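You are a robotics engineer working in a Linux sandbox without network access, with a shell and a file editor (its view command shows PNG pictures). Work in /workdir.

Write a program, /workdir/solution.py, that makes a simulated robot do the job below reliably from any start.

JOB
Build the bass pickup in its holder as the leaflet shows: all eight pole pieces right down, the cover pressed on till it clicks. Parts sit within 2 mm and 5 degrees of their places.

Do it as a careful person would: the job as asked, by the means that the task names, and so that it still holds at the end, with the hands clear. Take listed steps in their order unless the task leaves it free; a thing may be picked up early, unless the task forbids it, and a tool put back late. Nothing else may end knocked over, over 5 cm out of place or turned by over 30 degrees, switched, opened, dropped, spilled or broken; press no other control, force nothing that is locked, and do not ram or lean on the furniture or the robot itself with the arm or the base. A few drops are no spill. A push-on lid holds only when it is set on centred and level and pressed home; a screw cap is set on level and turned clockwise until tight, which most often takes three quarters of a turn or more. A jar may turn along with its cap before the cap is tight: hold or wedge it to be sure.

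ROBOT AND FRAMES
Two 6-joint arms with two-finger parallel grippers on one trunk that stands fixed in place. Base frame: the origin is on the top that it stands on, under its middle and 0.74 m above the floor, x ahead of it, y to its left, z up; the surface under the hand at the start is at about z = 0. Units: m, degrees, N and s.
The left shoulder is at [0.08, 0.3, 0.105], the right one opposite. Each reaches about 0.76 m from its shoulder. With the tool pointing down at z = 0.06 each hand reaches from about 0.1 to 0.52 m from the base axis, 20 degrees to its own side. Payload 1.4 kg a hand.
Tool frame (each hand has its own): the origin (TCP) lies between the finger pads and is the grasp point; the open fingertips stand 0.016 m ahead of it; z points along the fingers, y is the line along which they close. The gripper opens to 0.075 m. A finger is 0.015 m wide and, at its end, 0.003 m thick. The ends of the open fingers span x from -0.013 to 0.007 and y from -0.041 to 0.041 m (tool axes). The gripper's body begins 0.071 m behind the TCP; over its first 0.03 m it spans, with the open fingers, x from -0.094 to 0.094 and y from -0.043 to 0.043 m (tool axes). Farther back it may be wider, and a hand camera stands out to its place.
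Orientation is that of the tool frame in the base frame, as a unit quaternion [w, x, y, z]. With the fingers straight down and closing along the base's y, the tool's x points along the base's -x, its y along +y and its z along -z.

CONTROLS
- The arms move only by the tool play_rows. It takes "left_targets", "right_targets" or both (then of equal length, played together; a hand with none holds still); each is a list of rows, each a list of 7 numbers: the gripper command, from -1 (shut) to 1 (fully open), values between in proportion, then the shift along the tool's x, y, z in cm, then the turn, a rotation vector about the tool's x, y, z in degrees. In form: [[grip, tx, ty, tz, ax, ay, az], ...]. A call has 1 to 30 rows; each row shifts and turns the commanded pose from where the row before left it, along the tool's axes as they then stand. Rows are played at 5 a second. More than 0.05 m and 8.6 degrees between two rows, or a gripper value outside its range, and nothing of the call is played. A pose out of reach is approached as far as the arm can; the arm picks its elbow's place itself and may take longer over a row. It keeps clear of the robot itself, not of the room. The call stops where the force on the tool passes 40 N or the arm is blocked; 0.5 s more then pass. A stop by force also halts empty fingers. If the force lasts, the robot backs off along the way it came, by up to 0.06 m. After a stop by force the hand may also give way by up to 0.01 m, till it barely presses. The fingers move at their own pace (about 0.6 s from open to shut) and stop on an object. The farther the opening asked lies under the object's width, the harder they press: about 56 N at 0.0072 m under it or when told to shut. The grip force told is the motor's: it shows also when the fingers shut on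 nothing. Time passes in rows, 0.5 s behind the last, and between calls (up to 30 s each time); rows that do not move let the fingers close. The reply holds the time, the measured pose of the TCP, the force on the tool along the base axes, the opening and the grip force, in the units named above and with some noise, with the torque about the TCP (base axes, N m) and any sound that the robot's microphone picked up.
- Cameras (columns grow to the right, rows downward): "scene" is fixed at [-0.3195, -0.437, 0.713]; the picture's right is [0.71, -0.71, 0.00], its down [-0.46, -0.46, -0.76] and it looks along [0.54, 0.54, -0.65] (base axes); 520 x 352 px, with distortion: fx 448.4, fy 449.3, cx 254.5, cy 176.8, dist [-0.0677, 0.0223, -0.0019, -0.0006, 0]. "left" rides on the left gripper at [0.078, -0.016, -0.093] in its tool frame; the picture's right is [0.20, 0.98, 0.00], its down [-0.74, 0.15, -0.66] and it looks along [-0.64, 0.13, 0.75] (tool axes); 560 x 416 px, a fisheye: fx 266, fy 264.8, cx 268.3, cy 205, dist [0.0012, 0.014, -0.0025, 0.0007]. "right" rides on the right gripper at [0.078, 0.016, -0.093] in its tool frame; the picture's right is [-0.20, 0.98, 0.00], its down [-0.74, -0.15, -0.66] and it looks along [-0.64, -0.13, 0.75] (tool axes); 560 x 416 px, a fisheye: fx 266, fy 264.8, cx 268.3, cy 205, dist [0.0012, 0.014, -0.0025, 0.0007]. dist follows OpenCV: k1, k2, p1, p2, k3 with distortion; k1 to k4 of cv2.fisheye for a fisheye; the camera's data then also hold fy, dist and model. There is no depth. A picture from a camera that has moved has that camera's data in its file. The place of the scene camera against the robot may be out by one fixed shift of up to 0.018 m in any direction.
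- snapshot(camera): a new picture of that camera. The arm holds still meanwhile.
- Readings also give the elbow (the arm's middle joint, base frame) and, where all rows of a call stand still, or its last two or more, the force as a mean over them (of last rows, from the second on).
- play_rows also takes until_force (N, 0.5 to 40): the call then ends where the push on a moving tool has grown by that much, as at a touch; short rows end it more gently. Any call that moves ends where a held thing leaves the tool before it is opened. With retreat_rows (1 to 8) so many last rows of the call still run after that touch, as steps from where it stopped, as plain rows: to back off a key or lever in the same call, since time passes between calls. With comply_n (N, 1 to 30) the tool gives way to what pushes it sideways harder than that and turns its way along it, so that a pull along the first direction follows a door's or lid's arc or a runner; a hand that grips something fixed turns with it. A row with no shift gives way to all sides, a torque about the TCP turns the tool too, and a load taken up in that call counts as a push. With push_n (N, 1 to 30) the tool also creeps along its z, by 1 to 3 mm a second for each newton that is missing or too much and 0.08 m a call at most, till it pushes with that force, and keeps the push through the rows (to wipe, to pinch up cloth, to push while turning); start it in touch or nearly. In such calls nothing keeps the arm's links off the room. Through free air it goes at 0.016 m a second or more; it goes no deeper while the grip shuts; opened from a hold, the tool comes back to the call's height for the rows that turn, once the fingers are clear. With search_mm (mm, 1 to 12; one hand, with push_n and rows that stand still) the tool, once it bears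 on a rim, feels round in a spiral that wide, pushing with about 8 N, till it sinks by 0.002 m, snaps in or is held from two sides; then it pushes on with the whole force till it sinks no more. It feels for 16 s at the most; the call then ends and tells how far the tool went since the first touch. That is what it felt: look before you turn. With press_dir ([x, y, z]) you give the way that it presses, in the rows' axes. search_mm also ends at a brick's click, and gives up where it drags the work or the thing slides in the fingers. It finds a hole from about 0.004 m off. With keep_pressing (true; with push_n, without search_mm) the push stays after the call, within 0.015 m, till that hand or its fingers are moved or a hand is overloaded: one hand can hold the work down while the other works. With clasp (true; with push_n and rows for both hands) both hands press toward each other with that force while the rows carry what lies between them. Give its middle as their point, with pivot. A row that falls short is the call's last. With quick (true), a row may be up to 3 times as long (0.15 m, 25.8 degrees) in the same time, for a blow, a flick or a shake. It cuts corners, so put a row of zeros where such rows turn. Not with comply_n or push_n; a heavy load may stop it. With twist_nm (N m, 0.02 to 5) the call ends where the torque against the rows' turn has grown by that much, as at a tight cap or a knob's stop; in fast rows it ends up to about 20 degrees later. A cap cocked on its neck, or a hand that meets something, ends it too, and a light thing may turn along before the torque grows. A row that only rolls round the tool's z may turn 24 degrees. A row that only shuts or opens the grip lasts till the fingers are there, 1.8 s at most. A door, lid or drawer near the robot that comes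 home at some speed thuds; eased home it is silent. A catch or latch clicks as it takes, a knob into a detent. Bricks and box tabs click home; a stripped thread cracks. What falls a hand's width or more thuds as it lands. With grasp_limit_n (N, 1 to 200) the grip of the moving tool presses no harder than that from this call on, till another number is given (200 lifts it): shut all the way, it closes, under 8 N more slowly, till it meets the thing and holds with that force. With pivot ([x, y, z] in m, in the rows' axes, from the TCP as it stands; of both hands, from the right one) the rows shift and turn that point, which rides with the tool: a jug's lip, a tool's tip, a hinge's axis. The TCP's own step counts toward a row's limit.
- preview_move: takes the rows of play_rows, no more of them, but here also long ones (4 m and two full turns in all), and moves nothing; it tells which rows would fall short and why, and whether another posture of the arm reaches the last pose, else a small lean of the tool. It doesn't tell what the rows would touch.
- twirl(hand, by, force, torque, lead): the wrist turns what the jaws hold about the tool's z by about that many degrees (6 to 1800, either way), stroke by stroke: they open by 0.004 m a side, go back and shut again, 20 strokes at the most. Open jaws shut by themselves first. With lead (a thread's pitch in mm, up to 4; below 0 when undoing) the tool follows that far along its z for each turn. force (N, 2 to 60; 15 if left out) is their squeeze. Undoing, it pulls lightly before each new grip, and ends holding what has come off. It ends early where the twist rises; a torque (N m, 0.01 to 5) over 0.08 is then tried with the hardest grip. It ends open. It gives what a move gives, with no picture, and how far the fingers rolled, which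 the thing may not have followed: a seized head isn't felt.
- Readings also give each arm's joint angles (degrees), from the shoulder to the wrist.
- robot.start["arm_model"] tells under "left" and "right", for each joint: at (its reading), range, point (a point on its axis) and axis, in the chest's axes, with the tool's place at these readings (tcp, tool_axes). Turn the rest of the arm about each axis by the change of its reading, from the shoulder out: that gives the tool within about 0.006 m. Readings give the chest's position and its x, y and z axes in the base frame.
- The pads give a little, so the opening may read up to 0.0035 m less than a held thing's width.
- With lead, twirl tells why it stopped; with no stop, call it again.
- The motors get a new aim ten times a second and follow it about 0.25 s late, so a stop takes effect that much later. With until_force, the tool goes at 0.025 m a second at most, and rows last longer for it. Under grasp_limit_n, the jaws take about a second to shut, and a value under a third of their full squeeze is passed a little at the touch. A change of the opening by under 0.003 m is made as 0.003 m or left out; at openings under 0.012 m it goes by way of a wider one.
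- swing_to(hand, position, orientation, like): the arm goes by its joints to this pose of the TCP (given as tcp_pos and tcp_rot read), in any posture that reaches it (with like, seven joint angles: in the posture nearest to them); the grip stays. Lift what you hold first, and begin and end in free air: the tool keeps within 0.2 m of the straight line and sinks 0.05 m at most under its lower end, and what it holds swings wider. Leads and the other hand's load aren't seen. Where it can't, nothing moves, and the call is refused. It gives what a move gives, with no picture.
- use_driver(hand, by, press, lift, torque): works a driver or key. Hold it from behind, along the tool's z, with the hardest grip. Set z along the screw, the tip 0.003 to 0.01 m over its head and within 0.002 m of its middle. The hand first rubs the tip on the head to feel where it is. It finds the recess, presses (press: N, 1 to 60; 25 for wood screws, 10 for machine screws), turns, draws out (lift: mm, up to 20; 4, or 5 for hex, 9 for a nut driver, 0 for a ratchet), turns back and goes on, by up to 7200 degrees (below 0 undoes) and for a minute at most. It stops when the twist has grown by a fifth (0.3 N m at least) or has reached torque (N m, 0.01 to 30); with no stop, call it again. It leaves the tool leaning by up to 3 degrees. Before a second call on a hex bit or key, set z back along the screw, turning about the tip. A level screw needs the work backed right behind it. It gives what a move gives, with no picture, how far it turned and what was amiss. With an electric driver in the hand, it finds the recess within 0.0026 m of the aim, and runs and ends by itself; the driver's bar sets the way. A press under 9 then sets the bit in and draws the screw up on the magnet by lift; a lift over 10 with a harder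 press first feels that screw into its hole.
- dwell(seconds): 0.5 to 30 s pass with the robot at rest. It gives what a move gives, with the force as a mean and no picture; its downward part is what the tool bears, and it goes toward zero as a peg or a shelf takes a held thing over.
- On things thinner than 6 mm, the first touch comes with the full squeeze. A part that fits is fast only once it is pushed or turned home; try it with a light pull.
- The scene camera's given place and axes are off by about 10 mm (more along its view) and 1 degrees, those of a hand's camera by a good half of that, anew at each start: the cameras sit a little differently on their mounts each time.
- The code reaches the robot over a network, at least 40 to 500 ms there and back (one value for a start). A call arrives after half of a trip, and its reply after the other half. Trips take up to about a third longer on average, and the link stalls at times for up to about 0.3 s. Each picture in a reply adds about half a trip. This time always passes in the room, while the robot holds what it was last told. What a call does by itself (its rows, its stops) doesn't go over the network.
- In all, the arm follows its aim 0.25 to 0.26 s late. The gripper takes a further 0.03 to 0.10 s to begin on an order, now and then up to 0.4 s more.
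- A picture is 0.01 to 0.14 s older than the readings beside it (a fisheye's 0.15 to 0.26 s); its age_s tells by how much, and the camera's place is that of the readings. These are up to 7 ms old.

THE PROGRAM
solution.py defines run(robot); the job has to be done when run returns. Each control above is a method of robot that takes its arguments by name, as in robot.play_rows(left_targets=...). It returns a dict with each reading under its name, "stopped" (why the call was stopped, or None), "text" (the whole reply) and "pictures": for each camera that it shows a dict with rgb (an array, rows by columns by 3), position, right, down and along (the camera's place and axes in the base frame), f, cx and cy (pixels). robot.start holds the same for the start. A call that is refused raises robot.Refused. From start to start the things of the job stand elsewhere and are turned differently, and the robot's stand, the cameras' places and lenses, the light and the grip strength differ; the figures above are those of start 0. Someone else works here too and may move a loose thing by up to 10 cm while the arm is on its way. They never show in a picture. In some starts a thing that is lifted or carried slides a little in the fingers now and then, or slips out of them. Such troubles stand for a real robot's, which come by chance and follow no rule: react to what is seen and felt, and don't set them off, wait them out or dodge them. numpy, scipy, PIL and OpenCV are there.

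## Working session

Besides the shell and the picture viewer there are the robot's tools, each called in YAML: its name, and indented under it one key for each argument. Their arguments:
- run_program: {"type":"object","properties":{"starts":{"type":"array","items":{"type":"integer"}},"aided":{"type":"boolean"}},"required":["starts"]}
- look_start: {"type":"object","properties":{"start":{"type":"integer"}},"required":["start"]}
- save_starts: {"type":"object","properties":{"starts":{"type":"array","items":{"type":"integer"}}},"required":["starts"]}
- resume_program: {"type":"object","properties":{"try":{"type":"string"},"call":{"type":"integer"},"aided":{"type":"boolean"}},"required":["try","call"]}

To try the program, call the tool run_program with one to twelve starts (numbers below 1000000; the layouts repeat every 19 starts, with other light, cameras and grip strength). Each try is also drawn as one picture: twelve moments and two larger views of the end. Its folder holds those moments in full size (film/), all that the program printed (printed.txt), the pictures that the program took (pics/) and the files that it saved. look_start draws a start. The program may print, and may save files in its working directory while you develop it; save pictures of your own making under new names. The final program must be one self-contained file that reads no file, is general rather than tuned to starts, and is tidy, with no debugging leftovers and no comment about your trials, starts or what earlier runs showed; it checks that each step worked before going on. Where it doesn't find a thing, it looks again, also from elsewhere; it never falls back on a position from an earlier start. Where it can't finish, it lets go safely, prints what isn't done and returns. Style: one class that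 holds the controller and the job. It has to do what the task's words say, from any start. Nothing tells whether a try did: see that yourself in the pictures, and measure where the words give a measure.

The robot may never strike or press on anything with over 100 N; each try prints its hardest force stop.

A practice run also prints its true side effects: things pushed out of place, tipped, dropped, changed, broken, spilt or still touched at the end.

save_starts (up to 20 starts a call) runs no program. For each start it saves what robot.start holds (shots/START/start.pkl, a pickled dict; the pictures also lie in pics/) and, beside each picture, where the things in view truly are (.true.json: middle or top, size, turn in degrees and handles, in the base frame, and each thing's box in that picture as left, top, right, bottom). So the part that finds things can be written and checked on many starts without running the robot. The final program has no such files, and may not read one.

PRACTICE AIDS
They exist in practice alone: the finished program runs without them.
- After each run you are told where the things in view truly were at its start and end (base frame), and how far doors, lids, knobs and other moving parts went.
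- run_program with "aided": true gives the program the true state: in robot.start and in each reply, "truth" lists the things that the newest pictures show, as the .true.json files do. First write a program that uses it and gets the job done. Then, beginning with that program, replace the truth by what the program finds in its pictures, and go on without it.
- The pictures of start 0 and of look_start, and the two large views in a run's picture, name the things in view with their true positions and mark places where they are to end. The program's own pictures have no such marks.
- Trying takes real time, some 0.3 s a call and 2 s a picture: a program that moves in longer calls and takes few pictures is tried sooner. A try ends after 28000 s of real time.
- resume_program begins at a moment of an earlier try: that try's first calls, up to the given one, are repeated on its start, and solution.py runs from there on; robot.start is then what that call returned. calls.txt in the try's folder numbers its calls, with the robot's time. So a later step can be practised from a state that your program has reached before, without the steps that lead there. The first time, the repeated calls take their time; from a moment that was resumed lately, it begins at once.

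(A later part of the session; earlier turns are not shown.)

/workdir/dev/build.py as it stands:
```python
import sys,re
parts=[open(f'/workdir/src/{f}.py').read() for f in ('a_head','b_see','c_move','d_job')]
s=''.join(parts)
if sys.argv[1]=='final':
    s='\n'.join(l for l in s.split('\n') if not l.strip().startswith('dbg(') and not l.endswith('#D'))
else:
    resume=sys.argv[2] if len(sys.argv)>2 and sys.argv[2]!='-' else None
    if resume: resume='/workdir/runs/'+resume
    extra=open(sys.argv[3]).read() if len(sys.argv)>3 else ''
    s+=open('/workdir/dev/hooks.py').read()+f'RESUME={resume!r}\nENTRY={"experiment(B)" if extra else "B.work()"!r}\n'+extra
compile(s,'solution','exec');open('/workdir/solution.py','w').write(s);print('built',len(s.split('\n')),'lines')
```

```bash
cd /workdir && cat src/c_move.py; cat tmp/stray.py; cat tmp/d3.py
```

```text
    # ------------------------------------------------------------ moving

    def readings_for(self, arm, pose):
        """The joint readings at which the tool truly has this pose; None if it is out of reach."""
        palm = from_twist(self.state[arm.slots[PALM]])
        joints = backward(arm.base, inverse(self.foot(arm, self.state)) @ pose @ inverse(palm))
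        return None if joints is None else joints - self.joint_error(arm, self.state, np.zeros(6), arm.load)

    def tool_at(self, arm, joints):
        """Where the tool would truly be at other readings."""
        joints = joints + self.joint_error(arm, self.state, arm.flank, arm.load)
        return self.foot(arm, self.state) @ forward(arm.base, joints) @ from_twist(self.state[arm.slots[PALM]])

    def swing(self, arm, joints):
        """Sets the commanded pose outright; the rows are reckoned from it."""
        pose = pose_to_ask(arm.base, joints)
        position, rotation = pose[:3, 3].round(4), Rotation.from_matrix(pose[:3, :3]).as_quat().round(4)
        reply = self.robot.swing_to(hand=arm.name, position=position.tolist(), orientation=np.roll(rotation, 1).tolist())
        arm.command, arm.aim = joints.copy(), frame(position, Rotation.from_quat(rotation).as_matrix())
        self.read(reply)

    def play(self, arm, commands, rest=0, **options):
        """Leads the joints' commands through the given ones, then rests for some rows."""
        rows = []
        for command in commands:
            whole = to_twist(inverse(arm.aim) @ pose_to_ask(arm.base, command))
            count = 1 + int(max(np.linalg.norm(whole[:3]) / 0.04, np.linalg.norm(whole[3:]) / (7.5 * DEG),
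                                abs(command - arm.command).max() / (9 * DEG)))
            for joints in np.linspace(arm.command, command, count + 1)[1:]:
                # The robot takes two decimals of a row; what is cut off goes into the next one.
                rows.append((to_twist(inverse(arm.aim) @ pose_to_ask(arm.base, joints)) / ROW_UNITS).round(2))
                arm.aim = arm.aim @ from_twist(rows[-1] * ROW_UNITS)
            arm.command = command.copy()
        rows = [[float(arm.grip), *row.tolist()] for row in rows + [np.zeros(6)] * rest]
        for first in range(0, len(rows), 30):
            reply = self.robot.play_rows(**{arm.name + "_targets": rows[first:first + 30]}, **options)
            self.read(reply)
            self.heard += reply["text"]
            dbg('played', self, arm, reply)
            cut_short = reply["stopped"] or "short" in reply["text"]
            if cut_short:
                self.regain(arm)
            if arm.held and not self.has_hold(arm, arm.held):
                self.lose(arm.held)
                raise InterruptedError("a part slipped out of the fingers")
            if cut_short:
                raise InterruptedError("a move was cut short")

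    def regain(self, arm):
        """After a move that was cut short the commanded pose is unknown; backs off till it can be set anew."""
        for _ in range(4):
            try:
                return self.swing(arm, arm.joints)
            except self.robot.Refused:
                pose = forward(arm.base, arm.joints)
                away = np.r_[pose[:2, 3] / np.linalg.norm(pose[:2, 3]), 1] @ pose[:3, :3]
                self.read(self.robot.play_rows(**{arm.name + "_targets": [[float(arm.grip), *away.tolist(), 0, 0, 0]]}))
        raise RuntimeError(f"the {arm.name} arm is stuck")

    def has_hold(self, arm, thing):
        return -0.004 < arm.opening - 2 * thing.kind.size[1] < 0.002

    @staticmethod
    def trail(arm, direction, joints=None):
        """How far the commands have to lead joints that move in these directions; the shoulder's friction grows with its load."""
        load = arm.load if joints is None else gravity_load(arm.base, joints)
        return np.where(direction < 0, -arm.friction[1], arm.friction[0]) * np.where(SHOULDER, 0.45 + 0.15 * abs(load), 1)

    @staticmethod
    def holding(arm):
        """Commands that keep the joints where they are."""
        return arm.joints + np.where(arm.flank < 0, -HOLD, HOLD)

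    def land(self, arm, commands, target, direction):
        """Plays commands, lets the joints come to rest, takes the strain off and learns how far they trailed."""
        flank = np.where(commands[-1] < target, -1, 1)
        self.play(arm, [*commands, commands[-1], commands[-1], target + HOLD * flank])
        dbg('landed', self, arm, target)
        if abs(target - arm.joints).max() > 2.5 * DEG:
            self.regain(arm)
            raise InterruptedError("an arm was held off its course")
        lag = ((target - arm.joints) * direction).clip(-0.3 * DEG, 0.3 * DEG)
        arm.friction += 0.35 * lag * np.array([direction > 0, direction < 0])
        arm.friction = arm.friction.clip(0.6 * FRICTION, 1.5 * FRICTION)

    def glide(self, arm, path):
        """Follows a path of joint readings and slows down at its end."""
        path = np.array([arm.joints, *path])
        way = np.r_[0, np.cumsum(abs(np.diff(path, axis=0)).max(1) + 1e-9)]
        slow = way[-1] - np.array([4.5, 2.2, 0.9, 0.3, 0]) * DEG
        marks = np.r_[way[1:][way[1:] < slow[0] - DEG], slow[slow > 0]]
        path = np.array([np.interp(np.r_[0, marks], way, angles) for angles in path.T]).T
        lead, commands = arm.command - arm.joints, []
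        for last, joints in zip(path, path[1:]):
            lead = np.where(abs(joints - last) > 0.02 * DEG, self.trail(arm, joints - last, joints), lead)
            if not commands:
                commands.append(last + 0.8 * lead)
            commands.append(joints + lead)
        ending = path[-1] - path[-5:][0]
        self.land(arm, commands, path[-1], np.sign(lead) * (ending * np.sign(lead) > 0.8 * DEG))

    def go_to(self, arm, joints):
        """A short, nearly straight move that ends with the shoulder going down."""
        count = 1 + int(np.linalg.norm(forward(arm.base, joints)[:3, 3] - forward(arm.base, arm.joints)[:3, 3]) / 0.012)
        path = np.linspace(arm.joints, joints, count + 1)[1:]
        if joints[1] - arm.joints[1] < SHOULDER_STEP:
            path = np.vstack([path, joints])
            path[:-1, 1] = min(joints[1], arm.joints[1]) - SHOULDER_STEP
        self.glide(arm, path)

    def set_grip(self, arm, opening, **options):
        arm.grip = np.clip(2 * opening / FULL_OPENING - 1, -1, 1)
        self.play(arm, [], 1, **options)

    def lifted(self, arm, joints, height):
        """The posture with the tool at least that high; the hand leans outward where it has to."""
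        pose = forward(arm.base, joints)
        if pose[2, 3] >= height:
            return joints
        for lean in np.arange(0, 40, 2) * DEG:
            tip = turn(2, joints[0]) @ turn(1, -lean) @ turn(2, -joints[0])
            higher = backward(arm.base, frame((*pose[:2, 3], height), tip @ pose[:3, :3]))
            if joint_margin(higher) > min(3.5 * DEG, joint_margin(joints) - DEG):
                return higher
        return joints

    def above(self, arm, pose, height):
        return self.lifted(arm, self.readings_for(arm, pose), pose[2, 3] + height)

    def upright_path(self, arm, joints, height):
        """From a posture straight up to a height."""
        start = forward(arm.base, joints)[2, 3]
        return [self.lifted(arm, joints, z) for z in np.linspace(start, max(start, height), 2 + int(max(0, height - start) / 0.02))]

    def level_path(self, arm, stations):
        path = []
        for a, b in zip(stations, stations[1:]):
            count = 1 + int(max(abs(b - a).max() / (7 * DEG), abs(b - a)[:3].max() / (5 * DEG)))
            path += [self.lifted(arm, joints, TRAVEL_HEIGHT) for joints in np.linspace(a, b, count + 1)[1:]]
        return path

    def travel(self, arm, goal):
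        """Takes an arm to the readings goal, after the other one has made way."""
        other = self.arms[arm.side > 0]
        if not other.parked:
            self.park(other)
        arm.parked = False
        self.cross(arm, goal)

    def cross(self, arm, goal):
        """Up, across and down, drawing the arm in where the way is not clear."""
        up, down = self.upright_path(arm, arm.joints, TRAVEL_HEIGHT), self.upright_path(arm, goal, TRAVEL_HEIGHT)[::-1]
        points, best = self.arm_points(arm, arm.opening, arm.held), (-np.inf,)
        for radius in (None, 0.32, 0.24):
            stations = [up[-1], down[0]]
            if radius:
                drawn_in = backward(arm.base, hand_pose(arm.base + (radius, 0, 0), 0, 10 * DEG))
                stations[1:1] = [np.r_[joints[0], drawn_in[1:5], joints[5]] for joints in stations]
            path = self.level_path(arm, stations)
            room = min([self.room(moved(self.tool_at(arm, joints), points), [arm.held]) for joints in path[:-1]], default=1)
            if room > best[0]:
                best = room, path
            if room > 0.012:
                break
        dbg('cross', self, arm, best[0], radius)
        self.glide(arm, up[1:] + best[1] + down[1:])

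    def park(self, arm):
        self.cross(arm, backward(arm.base, hand_pose((0.24, 0.41 * arm.side, 0.125), 30 * DEG * arm.side)))
        arm.parked = True

    def arm_points(self, arm, opening, held=None):
        points = hand_points(arm.side, opening)
        return np.vstack([points, moved(self.own_pose(held), body_points(held.name))]) if held else points

    def room(self, points, spared=()):
        """Least distance of some points from the robot, the leaflet and the things."""
        gaps = [robot_distance(points) - 0.003]
        if self.rest is not None:
            gaps.append(box_distance(moved(inverse(self.rest), points), np.array([REST_SIZE * (-1, -1, 0), REST_SIZE])))
        if self.leaflet:
            pose, half = self.leaflet
            sheet = np.array([(0, -half, 0), (0.2, half, LEAFLET_HEIGHT / np.cos(LEAFLET_LEAN))])
            gaps.append(box_distance(moved(inverse(pose @ frame(axes=turn(1, LEAFLET_LEAN))), points), sheet) - 0.005)
        low = points[points[:, 2] < 0.075]
        for thing in self.things if len(low) else ():
            if not thing.arm and not any(thing is other for other in spared):
                local = moved(inverse(self.own_pose(thing)), low)
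                a, b, height = thing.kind.size
                if thing.name == "pole":
                    local = np.c_[np.hypot(local[:, 0], local[:, 1]), np.zeros(len(low)), local[:, 2]]
                gaps += [box_distance(local, bounds) for bounds in [np.array([(-a, -b, 0), (a, b, height)]), *thing.kind.boxes]]
        return min(gaps)

    # ------------------------------------------------------------ fine moves
    # A joint jumps as it breaks loose, so small corrections are made with a run-up, by the few
    # joints that serve best.  The last millimetres downward are left to the shoulder alone.

    def over(self, arm, goal, gap):
        """Readings from which the shoulder, going down by gap, brings the tool to goal."""
        joints = self.readings_for(arm, goal)
        if joint_margin(joints) < DEG:
            raise InterruptedError("a place is out of reach")
        reach = np.linalg.norm(goal[:2, 3] - arm.base[:2] - 0.02 * turn(2, joints[0])[:2, 0])
        return joints - SHOULDER * min(gap / reach, SHOULDER_SWEEP)

    def height_over(self, arm, goal, point):
        return moved(self.tool(arm), point)[2] - moved(goal, point)[2]

    def on_arrival(self, arm, goal, point):
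        """Readings at which the shoulder has brought a point of the tool to its height, and the miss there."""
        joints = arm.joints.copy()
        for _ in range(3):
            pose = self.tool_at(arm, joints)
            miss = np.r_[moved(goal, point) - moved(pose, point), to_twist(goal @ inverse(pose))[3:]]
            motion = jacobian(arm.base, joints)
            motion[:3] += np.cross(motion[3:].T, pose[:3, :3] @ point).T
            joints[1] += miss[2] / motion[2, 1]
        return joints, miss, motion

    def settle(self, arm, goal, point, tolerance, gap):
        """Lines the tool up at least gap over goal, till point and turn miss by about tolerance; gives the miss in tolerances."""
        for attempt in range(7):
            if self.height_over(arm, goal, point) < gap:
                self.rise(arm, gap + 0.003 - self.height_over(arm, goal, point))
            _, miss, motion = self.on_arrival(arm, goal, point)
            dbg('settle', self, arm, attempt, miss, self.height_over(arm, goal, point))
            miss, motion = miss / tolerance, motion / tolerance[:, None]
            size = np.linalg.norm(miss)
            if size < 1 + 0.1 * attempt or attempt == 6:
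                return size
            options = []
            free = [0, 2, 3, 4, 5] if arm.flank[2] > 0 or size > 6 or attempt > 1 else [0, 3, 4, 5]
            for chosen in (list(some) for count in range(1, 6) for some in combinations(free, count)):
                step = np.zeros(6)
                step[chosen + [1]] = np.linalg.lstsq(motion[:, chosen + [1]], miss, rcond=None)[0]
                step[1] = 0
                scatter = np.sum((motion[[0, 1, 3, 4, 5]][:, chosen] * SCATTER[chosen]) ** 2)
                left = miss - motion @ step
                options.append((np.sum(np.delete(left - motion[:, 1] * left[2] / motion[2, 1], 2) ** 2) + scatter, step))
            self.nudge(arm, min(options, key=lambda option: option[0])[1])

    def nudge(self, arm, step):
        """Turns some joints by a small step, arriving on the flank that they are on."""
        moving, target, hold, flank = step != 0, arm.joints + step, self.holding(arm), np.where(arm.flank < 0, -1, 1)
        back, start = moving & (step * flank < 0.7 * RUN_UP), target - RUN_UP * flank
        commands = [np.where(back, start + self.trail(arm, -flank), hold)] * 2 if back.any() else []
        commands += [np.where(moving, np.where(back, start, arm.joints) + 0.5 * self.trail(arm, flank), hold),
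                     np.where(moving, target + self.trail(arm, flank), hold)]
        self.land(arm, commands, target, flank * moving)
        dbg('nudge', self, arm, step, target, flank)

    def shoulder_path(self, arm, angle):
        """Commands that take the shoulder alone to an angle."""
        lead = self.trail(arm, SHOULDER * (angle - arm.joints[1]))[1]
        count = 2 + int(abs(angle - arm.joints[1]) / ((0.7 if lead > 0 else 1.3) * DEG))
        return [np.where(SHOULDER, command, self.holding(arm)) for command in np.linspace(arm.joints[1] + 0.8 * lead, angle + lead, count)]

    def turn_shoulder(self, arm, angle):
        target = np.where(SHOULDER, angle, arm.joints)
        self.land(arm, self.shoulder_path(arm, angle), target, np.sign(target - arm.joints))

    def lower(self, arm, goal, point, tolerance):
        """Goes down to goal by the shoulder; tells whether it got there."""
        beyond = 0
        for attempt in range(5):
            if attempt:
                self.rise(arm, 0)
            self.turn_shoulder(arm, self.on_arrival(arm, raised(goal, -beyond), point)[0][1])
            height = self.height_over(arm, goal, point)
            dbg('say', '     lower', height * 1000)
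            if abs(height) < tolerance + 0.0002 * attempt:
                return True
            if height > 0.0035 and attempt:
                break
            beyond += 0.4 * np.clip(height, -0.002, 0.002)
        return False

    def touch(self, arm, goal, point):
        """Goes down by the shoulder till the tool bears lightly at goal."""
        self.play(arm, self.shoulder_path(arm, self.on_arrival(arm, raised(goal, -0.003), point)[0][1]), 1)

    def rise(self, arm, height):
        self.turn_shoulder(arm, arm.joints[1] - max(SHOULDER_STEP, -height / jacobian(arm.base, arm.joints)[2, 1]))

    def press(self, arm, point, force, travel=0.0):
        """Pushes straight down through a point of the tool, by leading each joint as far as its load asks."""
        motion = jacobian(arm.base, arm.joints)
        motion[:3] += np.cross(motion[3:].T, forward(arm.base, arm.joints)[:3, :3] @ point).T
        descent = np.linalg.solve(motion, (0, 0, -1.0, 0, 0, 0))
        start = arm.joints + 0.8 * self.trail(arm, descent) * abs(np.tanh(descent / 0.5))
        end = start + descent * travel - motion[2] * force / STIFFNESS
        self.play(arm, np.linspace(start, end, 2 + int(force / 4 + travel / 0.004)), 2)

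    def ease(self, arm):
        """Takes the push off."""
        self.play(arm, np.linspace(arm.command, self.holding(arm), 3)[1:])
def rim_edges(name):
    """Edges of a part in any attitude, about its middle: points, tangents, the two faces that meet, and whether it is a crease."""
    a, b, height = KINDS[name].size / MM
    up, table = np.array([0, 0, 1.0]), []
    rim = arc((0, 0), a, 0, 3, 0, ANY, 90) if name == "pole" else outline(a, b, min(b - 2, 9.15 if name == "coil" else 5), 0, 0, ANY)[::2]
    holes = arc((9.5, 0), 4.92, 0, 2, 0, ANY, 180), arc((28.5, 0), 4.92, 0, 2, 0, ANY, 180)
    for face in (up, -up):
        table += [(*edge[POINT] + face * height * MM / 2, *edge[TANGENT], *edge[OUTWARD], *face, 1) for edge in rim]
        if name == "coil":
            table += [(*edge[POINT] + face * height * MM / 2, *edge[TANGENT], *face - 0.0, *face, 1) for edge in np.vstack(holes)]
    if name == "pole":
        table += [(*edge[POINT] + up * z * MM, *up, *turn(2, 15 * DEG) @ edge[OUTWARD], *turn(2, -15 * DEG) @ edge[OUTWARD], 0)
                  for edge in rim for z in np.linspace(-8.5, 8.5, 6)]
    return np.array(table, np.float32)


def edge_distances(shot):
    """For eight directions, how far each pixel is from an edge that runs that way."""
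    image = cv2.GaussianBlur(np.log(shot.rgb + 20), (0, 0), 1.0)
    dx, dy = (cv2.Sobel(image, -1, *order) for order in ((1, 0), (0, 1)))
    edges = cv2.Canny((400 * dx).astype(np.int16), (400 * dy).astype(np.int16), TH[0], TH[1], L2gradient=True) > 0
    direction = np.angle(-((dx + 1j * dy) ** 2).sum(2))
    return np.array([cv2.distanceTransform(np.uint8(~(edges & (np.cos(direction - k * np.pi / 4) > 0.75))), cv2.DIST_L2, 3)
                     for k in range(8)])
TH=(40,80)

def stray_colour(tint,name):
    warmth, lightness = tint[..., 0] - tint[..., 2], tint.mean(-1)
    if name=='pole': return ramp(warmth,0.08,0.2)*ramp(warmth,0.75,0.55)*ramp(lightness,-0.7,-0.45)
    return colour_map(tint,'black' if name=='cover' else 'brass')

def stray_merit(shot, edges, centres, axes, blur):
    to_camera = inverse(shot.camera).astype(np.float32)
    centres, axes = moved(to_camera, centres), to_camera[:3, :3] @ axes
    eye = -np.einsum("nji,nj->ni", axes, centres)
    eye/=np.linalg.norm(eye,axis=1,keepdims=True)
    first, second = (eye @ edges[:, k:k + 3].T > 0 for k in (6, 9))
    hole=(edges[:,6:9]==edges[:,9:12]).all(1)
    pose, edge = np.nonzero(np.where(hole,eye@edges[:,6:9].T>0.3,np.where(edges[:, 12] > 0, first | second, first ^ second)))
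    points = centres[pose] + np.einsum("nij,nj->ni", axes[pose], edges[edge, :3])
    pixels = project(shot.lens, points)
    along = project(shot.lens, points + 1e-3 * np.einsum("nij,nj->ni", axes[pose], edges[edge, 3:6])) - pixels
    bins = np.round(np.arctan2(along[:, 1], along[:, 0]) * 8 / np.pi).astype(int) % 8
    x, y = pixels.round().astype(int).clip(0, np.array(shot.clear.shape[::-1]) - 1).T
    found = np.where(shot.clear[y, x], np.exp(-0.5 * (shot.distances[bins, y, x] / blur) ** 2), 0.4)
    return np.bincount(pose, found, len(centres)) / np.bincount(pose, minlength=len(centres))

def find_stray(self, shots, name, N=100000):
    random = np.random.default_rng(0)
    sort, edges = KINDS[name], rim_edges(name)
    for shot in shots: shot.distances = edge_distances(shot)
    cell, half = 0.002, 0.16
    steps = np.arange(-half, half, cell)
    ground = np.dstack([*np.meshgrid(*(self.last_place[:2, None] + steps), indexing="ij"), np.zeros((len(steps),) * 2)])
    heights = np.zeros(ground.shape[:2])
    for thing in self.things:
        pose=self.pose(thing);local = moved(inverse(pose), ground)[..., :2]
        a, b, height = thing.kind.size
        for bounds in [np.array([(-a, -b, 0), (a, b, height)]), *thing.kind.boxes]:
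            inside = ((local > bounds[0, :2]+0.001) & (local < bounds[1, :2]-0.001)).all(2)
            heights[inside] = heights[inside].clip(pose[2, 3] + bounds[1, 2])
    corners = np.mgrid[-1:1:5j, -1:1:3j, -0.5:0.5:3j].reshape(3, -1).T * sort.size*(0.8,0.8,1) if name=='pole' else np.mgrid[-1:1:7j, -1:1:3j, -0.5:0.5:2j].reshape(3, -1).T * sort.size*(0.95,1,1)

    def rest_height(centres, axes):
        offsets = corners @ axes.transpose(0, 2, 1)
        i, j = np.moveaxis(((centres[:, None, :2] + offsets[..., :2] - ground[0, 0, :2]) / cell).round().astype(int).clip(0, len(steps) - 1), 2, 0)
        return (heights[i, j] - offsets[..., 2]).max(1)

    def merit(centres, axes, blur):
        gap = centres[:, 2] - rest_height(centres, axes)
        return np.mean([stray_merit(shot, edges, centres, axes, blur) for shot in shots], 0) - ramp(abs(gap-0.002), 0.006, 0.03)
    likeness = np.zeros(heights.shape)
    for lift in (0.005,0.015):
      votes=[]
      for shot in shots:
        pixels=project(shot.lens,moved(inverse(shot.camera),ground+(heights+lift)[...,None]*(0,0,1)))
        votes.append(np.where(pick_pixels(shot.clear,pixels,cv2.INTER_NEAREST),stray_colour(pick_pixels(shot.tint,pixels),name),np.nan))
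      votes=np.array(votes);likeness+=np.nansum(votes,0)/np.maximum(1,np.isfinite(votes).sum(0))
    likeness = likeness**2*np.exp(-0.5*(np.linalg.norm(ground[...,:2]-self.last_place[:2],axis=2)/0.08)**2)
    centres = ground.reshape(-1, 3)[random.choice(likeness.size, N, p=(likeness / likeness.sum()).ravel())] + random.normal(0, cell, (N, 3))
    angles = random.normal(0, (0.35, 0.2, 10), (N, 3)) * (random.random((N, 3)) < (0.4, 0.4, 1))
    angles[:, 0] += np.pi / 2 * (random.random(N) < {"pole":0.8,"coil":0.3}.get(name,0))
    axes = Rotation.from_euler("xyz", angles).as_matrix()
    centres[:, 2] = rest_height(centres, axes)+abs(random.normal(0,0.002,N))
    merits = np.concatenate([merit(centres[k:k + 5000], axes[k:k + 5000], 4) for k in range(0, N, 5000)])
    for count, blur, step in ((1000, 4, 2), (600, 3, 2), (400, 3, 1.5), (250, 2.5, 1.5), (150, 2.5, 1), (100, 2, 1), (60, 2, 0.7), (40, 1.5, 0.5), (20, 1.5, 0.3)):
        keep = np.argsort(-merits)[:count];centres,axes=centres[keep],axes[keep];brood=max(8,5000//count)
        fresh = (np.arange(count * brood) % brood > 0)[:, None]*(random.random((count*brood,6))<0.6)
        twists=random.normal(0, step * MM, (count * brood, 6)) * fresh / (1, 1, 1, *np.hypot(sort.size[[1,0,0]]*(1,1,1),sort.size[[2,2,1]]*(0.5,0.5,1)).clip(0.012))
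        centres = centres.repeat(brood, 0) + twists[:, :3]
        axes = axes.repeat(brood, 0) @ Rotation.from_rotvec(twists[:, 3:]).as_matrix()
        merits = merit(centres, axes, blur)
        best = merits.reshape(count, brood).argmax(1) + np.arange(count) * brood
        centres, axes, merits = centres[best], axes[best], merits[best]
    k = merits.argmax()
    return merits[k], frame(centres[k], axes[k])
exec(open('/workdir/dev/off.py').read());exec(open('/workdir/tmp/stray.py').read())
drops=pickle.load(open('tmp/drops028.pkl','rb'));cache={};part=int(sys.argv[1]);only=sys.argv[2] if len(sys.argv)>2 else 'pole,coil,plate'
drops=[d for d in drops if d[3] and d[1] in only and not (d[1]=='coil' and d[3]['centre'][2]<0.008) and not (d[1]=='pole' and d[3]['tilt']<5)]
for run,name,ns,u in drops[part::2]:
    R=cache.get(run) or load(run);cache={run:R};shots=[]
    for n in ns:
        B,s=redo(R,n);s.camera=B.camera(s.arm);shots.append(s)
    B.last_place=revive(R.before[ns[0]]).last_place
    t0=time.time();m,P=find_stray(B,shots,name)
    axis=P[:3,2] if name=='pole' else P[:3,0];tilt=np.degrees(np.arccos(abs(P[2,2])))
    al=[v for r in R.call.values() if r[1] in ns for v in r[4]['truth'] if v['name']==u['name']];v=min(al,key=lambda v:np.linalg.norm(P[:3,3]-v['centre']))
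    print(run,ns[0],name,'merit %.2f'%m,'err',((P[:3,3]-v['centre'])*1000).round(1),'tilt %.0f/%d'%(tilt,v['tilt']),'' if v['centre']==u['centre'] else 'OTHER','%.0fs'%(time.time()-t0),flush=True)
```

```bash
cd /workdir && python3 dev/build.py dev && wc -l solution.py && cat dev/hooks.py | head -120 && cat dev/stat.py && cat tmp/x5.py
```

```text
built 1794 lines
1793 solution.py


# ======== development hooks
import pickle, time, traceback, os
np.set_printoptions(precision=2, suppress=True, linewidth=200)
LOG, TXT, NCALL = [], [], [0]
def say(*a):
    TXT.append('%3d ' % NCALL[0] + ' '.join(('%.3f' % x if isinstance(x, (float, np.floating)) else str(x)) for x in a))
def _played(B, arm, r):
    for l in r['text'].split('\n'):
        if not l.startswith(('left_', 'right_', 'time_s', 'chest', 'left joints allow', 'right joints allow')): say('   >>', l[:300])
    if r['stopped']: say('   STOP', r['stopped'])
def _state(B):
    return pickle.dumps({k: v for k, v in B.__dict__.items() if k != 'robot'})
def _checkpoint(B):
    open('cp_%d.pkl' % NCALL[0], 'wb').write(_state(B)); say('CHECKPOINT')
_tr = []
def _study(B, s, lost):
    tr = LOG[-1][4].get('truth') or []
    for t in B.things:
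        if t.arm or (t.seat and t is B.__dict__.get('_last')):
            P = B.pose(t); c = [u for u in tr if t.name[:4] in u['name'] and 'rest' not in u['name'] and 'block' not in u['name']]
            c = min(c, key=lambda u: np.linalg.norm(u['centre'][:2] - P[:2, 3])) if c else None
            if t.arm: B._last = t
            if c: _tr.append('[T-E %s tilt %s/%.1f]' % ((np.r_[c['centre'][:2], c['foot_top_z'][1]] - np.r_[moved(P, t.kind.size * (0, 0, .5))[:2], P[2, 3] + (0.01 if t.name == 'plate' else t.kind.size[2])]) * 1000, c['tilt'], np.arccos(min(1, P[2, 2])) / DEG))
    say('   look', s.arm.name, ' '.join(_tr), ('LOST ' + str([t.name for t in lost])) if lost else ''); _tr.clear()
    LOG.append(('state', NCALL[0], _state(B)))
DBG = dict(say=say, played=_played, checkpoint=_checkpoint, study=_study,
    track=lambda B, s, t, f: (t.arm or t.seat or f.match < 0.55 or f.surprise > 12) and _tr.append('%s%s:%.2f/%.0f' % ('*' if t.arm else '+' if t.seat else '', t.name[:3], f.match, f.surprise)),
    held=lambda B, t, f, b, p: b.match > f.match + 0.08 and _tr.append('SLID%s %.2f>%.2f %s' % ('!' if b.match > max(f.match + 0.15, 0.5) else '?', f.match, b.match, (to_twist(inverse(p) @ b.pose) / spread(1, 1))[[0, 2, 4]])),
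    settle=lambda B, a, k, m, h: say('     settle', k, m / spread(1, 1), 'h %.1f' % (h * 1000)),
    nudge=lambda B, a, step, target, flank: say('       nudge', step / DEG, 'err', (a.joints - target) * flank / DEG),
    landed=lambda B, a, t: abs(t - a.joints).max() > 1.5 * DEG and say('   LANDED OFF', (a.joints - t) / DEG),
    cross=lambda B, a, room, rad: (room < 0.012 or rad) and say('   cross room', room, rad))
def dbg(tag, *a):
    if tag in DBG: DBG[tag](*a)
INJECT = dict(chance={}, due=None, held=None, rng=None)
def inject(s, k):
    key = [x for x in k if x.endswith('_targets')][0]; arm = s.B.arms[key[0] == 'r']; I = INJECT
    if not I['chance'] or not arm.held or I.get('busy'): return None
    if I['rng'] is None: I['rng'] = np.random.default_rng(int(s.start['left_tcp_pos'][0] * 1e4) + NCALL[0] + I.get('seed', 0))
    if I['held'] is not arm.held:
        I['held'] = arm.held; ch = I['chance'].get(arm.held.name, 0); ch = ch(s.B) if callable(ch) else ch
        I['due'] = I['rng'].integers(6, 52) if I['rng'].random() < ch else None
    if I['due'] is None: return None
    rows = k[key]
    if I['due'] >= len(rows): I['due'] -= len(rows); return None
    rows = [list(r) for r in rows[:I['due'] + 2]]; g = 2 * (2 * arm.held.kind.size[1] + 0.006) / FULL_OPENING - 1
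    for r in rows[I['due']:]: r[0] = g
    I['due'] = None; I['busy'] = True; I['held'] = None
    s.play_rows(**{key: rows + [[g] + [0] * 6] * 2}); r = dict(s.play_rows(**{key: [[-1] + [0] * 6]})); I['busy'] = False
    r['stopped'] = 'injected slip'; say('INJECTED', arm.held.name); return r
class Spy:
    def __init__(s, robot): s.r = robot; s.start = robot.start; s.Refused = robot.Refused; s.B = None
    def __getattr__(s, name):
        def f(**k):
            if name == 'snapshot': LOG.append(('before', NCALL[0] + 1, _state(s.B)))
            if name == 'play_rows' and s.B is not None and (r := inject(s, k)): return r
            NCALL[0] += 1
            r = getattr(s.r, name)(**k)
            LOG.append(('call', NCALL[0], name, k, r)); return r
        return f
def run(robot):
    spy = Spy(robot); t0 = time.time()
    try:
        resumed = RESUME and robot.start.get('time_s', 1) > 0.5
        if resumed:
            B = PickupBuilder.__new__(PickupBuilder); B.__dict__.update(pickle.load(open(RESUME, 'rb'))); B.robot = spy
            NCALL[0] = int(RESUME.split('_')[-1][:-4])
            for t in B.things: t.kind = KINDS[t.name]
            B.__dict__.setdefault('last_place', np.array([0.3, 0, 0])); B.__dict__.setdefault('rest', None)
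            B.__dict__.setdefault('failed_grips', []); B.__dict__.setdefault('searched', np.ones(MIDDLE.shape[:2], bool))
            for a in B.arms:
                if a.friction.ndim == 1: a.friction = FRICTION.copy(); B.swing(a, a.joints)
        else:
            LOG.append(('start', 0, robot.start)); B = PickupBuilder(spy)
        spy.B = B
        eval(ENTRY if resumed or not RESUME else "B.work()")
    except Exception:
        say(traceback.format_exc()); print(traceback.format_exc()[-600:])
    finally:
        say('real', time.time() - t0, 'cpu', time.process_time(), 'pics', sum(l[0] == 'before' for l in LOG))
        open('log.txt', 'w').write('\n'.join(TXT) + '\n'); pickle.dump(LOG, open('log.pkl', 'wb'))
import sys,glob,re,collections
for d in sorted(glob.glob('/workdir/runs/%s_start*'%sys.argv[1]),key=lambda s:int(s.split('start')[1])):
    try: L=open(d+'/log.txt').read().split('\n')
    except Exception: print(d,'no log');continue
    out=[];cur=None
    for l in L:
        if '=== fill' in l: w=l.split();cur=[w[3][:3]+w[4][0].upper(),0,''];out.append(cur)
        elif 'touch: depth' in l: cur[1]+=1
        elif 'SETBACK' in l: cur[2]+='<%s %s>'%(l.split()[0],l.split('SETBACK')[1].strip())
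        elif ' tamp ' in l: cur[2]+='T'
        elif ' proud ' in l: cur[2]+='(%.1f)'%float(l.split()[-1])
        elif 'pressed: ' in l and 'depth' not in l: cur[2]=re.sub(r'@\d+$','',cur[2])+'@'+l.split()[2]
        elif '>>' in l and 'snap' not in l and cur: cur[2]+='{%s %s}'%(l.split()[0],l.split('>>')[1][:50])
        elif 'GIVE UP' in l or 'Traceback' in l or 'LOST' in l: out.append(['!!'+l.split()[0]+l[l.find('LOST'):] if 'LOST' in l else '!!'+l,1,''])
    print(d.split('_start')[1],' '.join(o[0]+('' if o[1]==1 else 'x%d'%o[1])+o[2] for o in out),L[-2].split('real')[-1])
def experiment(B):
    B.survey()
    holder=B.named('holder')[0]
    def drop(seats):
        name=seats[0].name;INJECT['chance']={name:1}
        seats=[seat for seat in seats if not any(thing.seat is seat for thing in B.things)]
        plan=B.choose(seats) if seats else None
        if not plan: INJECT['chance']={};return False
        try:
            B.take(plan);B.insert(plan.thing,plan.seat);B.check_seat(plan.arm,plan.thing)
        except InterruptedError as e:
            say('DROP',name,e,B.last_place);arm=plan.arm
            if arm.held: INJECT['chance']={};B.set_down(arm.held)
            arm.grip=2*0.02/FULL_OPENING-1
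            B.travel(arm,B.lifted(arm,arm.joints,0.105));B.look(arm)
            views=[v for v in SURVEY+MORE_VIEWS];views.sort(key=lambda v:np.linalg.norm(B.last_place[:2]-np.multiply(v[:2],(1,arm.side))))
            for v in views[:2]: B.view(arm,*v[:5])
            say('DROP END')
        INJECT['chance']={};B.failed_grips.clear();return True
    def stage(seats,n):
        for k in range(n):
            if not drop(seats): break
    k=int(abs(B.robot.start["right_tcp_pos"][2])*1e4)%4
    try:
        seats=B.seats_on(holder,"plate",[(0,0,NEST_FLOOR)])
        stage(seats,4*(k==0))
        if not B.named('plate'): return
        B.fill(seats);plate=B.seated("plate")[0]
        seats=B.seats_on(plate,"coil",[(0,y,plate.kind.size[2]) for y in (-ROW,ROW)])
        stage(seats,7*(k<2))
        if len(B.named('coil'))<2:
            stage([B.new_seat('pole',None,level(0.3,0.0,0.04,0))],0);return
        if k<2: return
        B.fill(seats)
        seats=sum([B.seats_on(coil,"pole",[(x,0,0) for x in np.arange(-1.5,2)*PITCH]) for coil in B.seated('coil')],[])
        stage(seats,8)
    except RuntimeError as e: say('GIVE UP',e)
```

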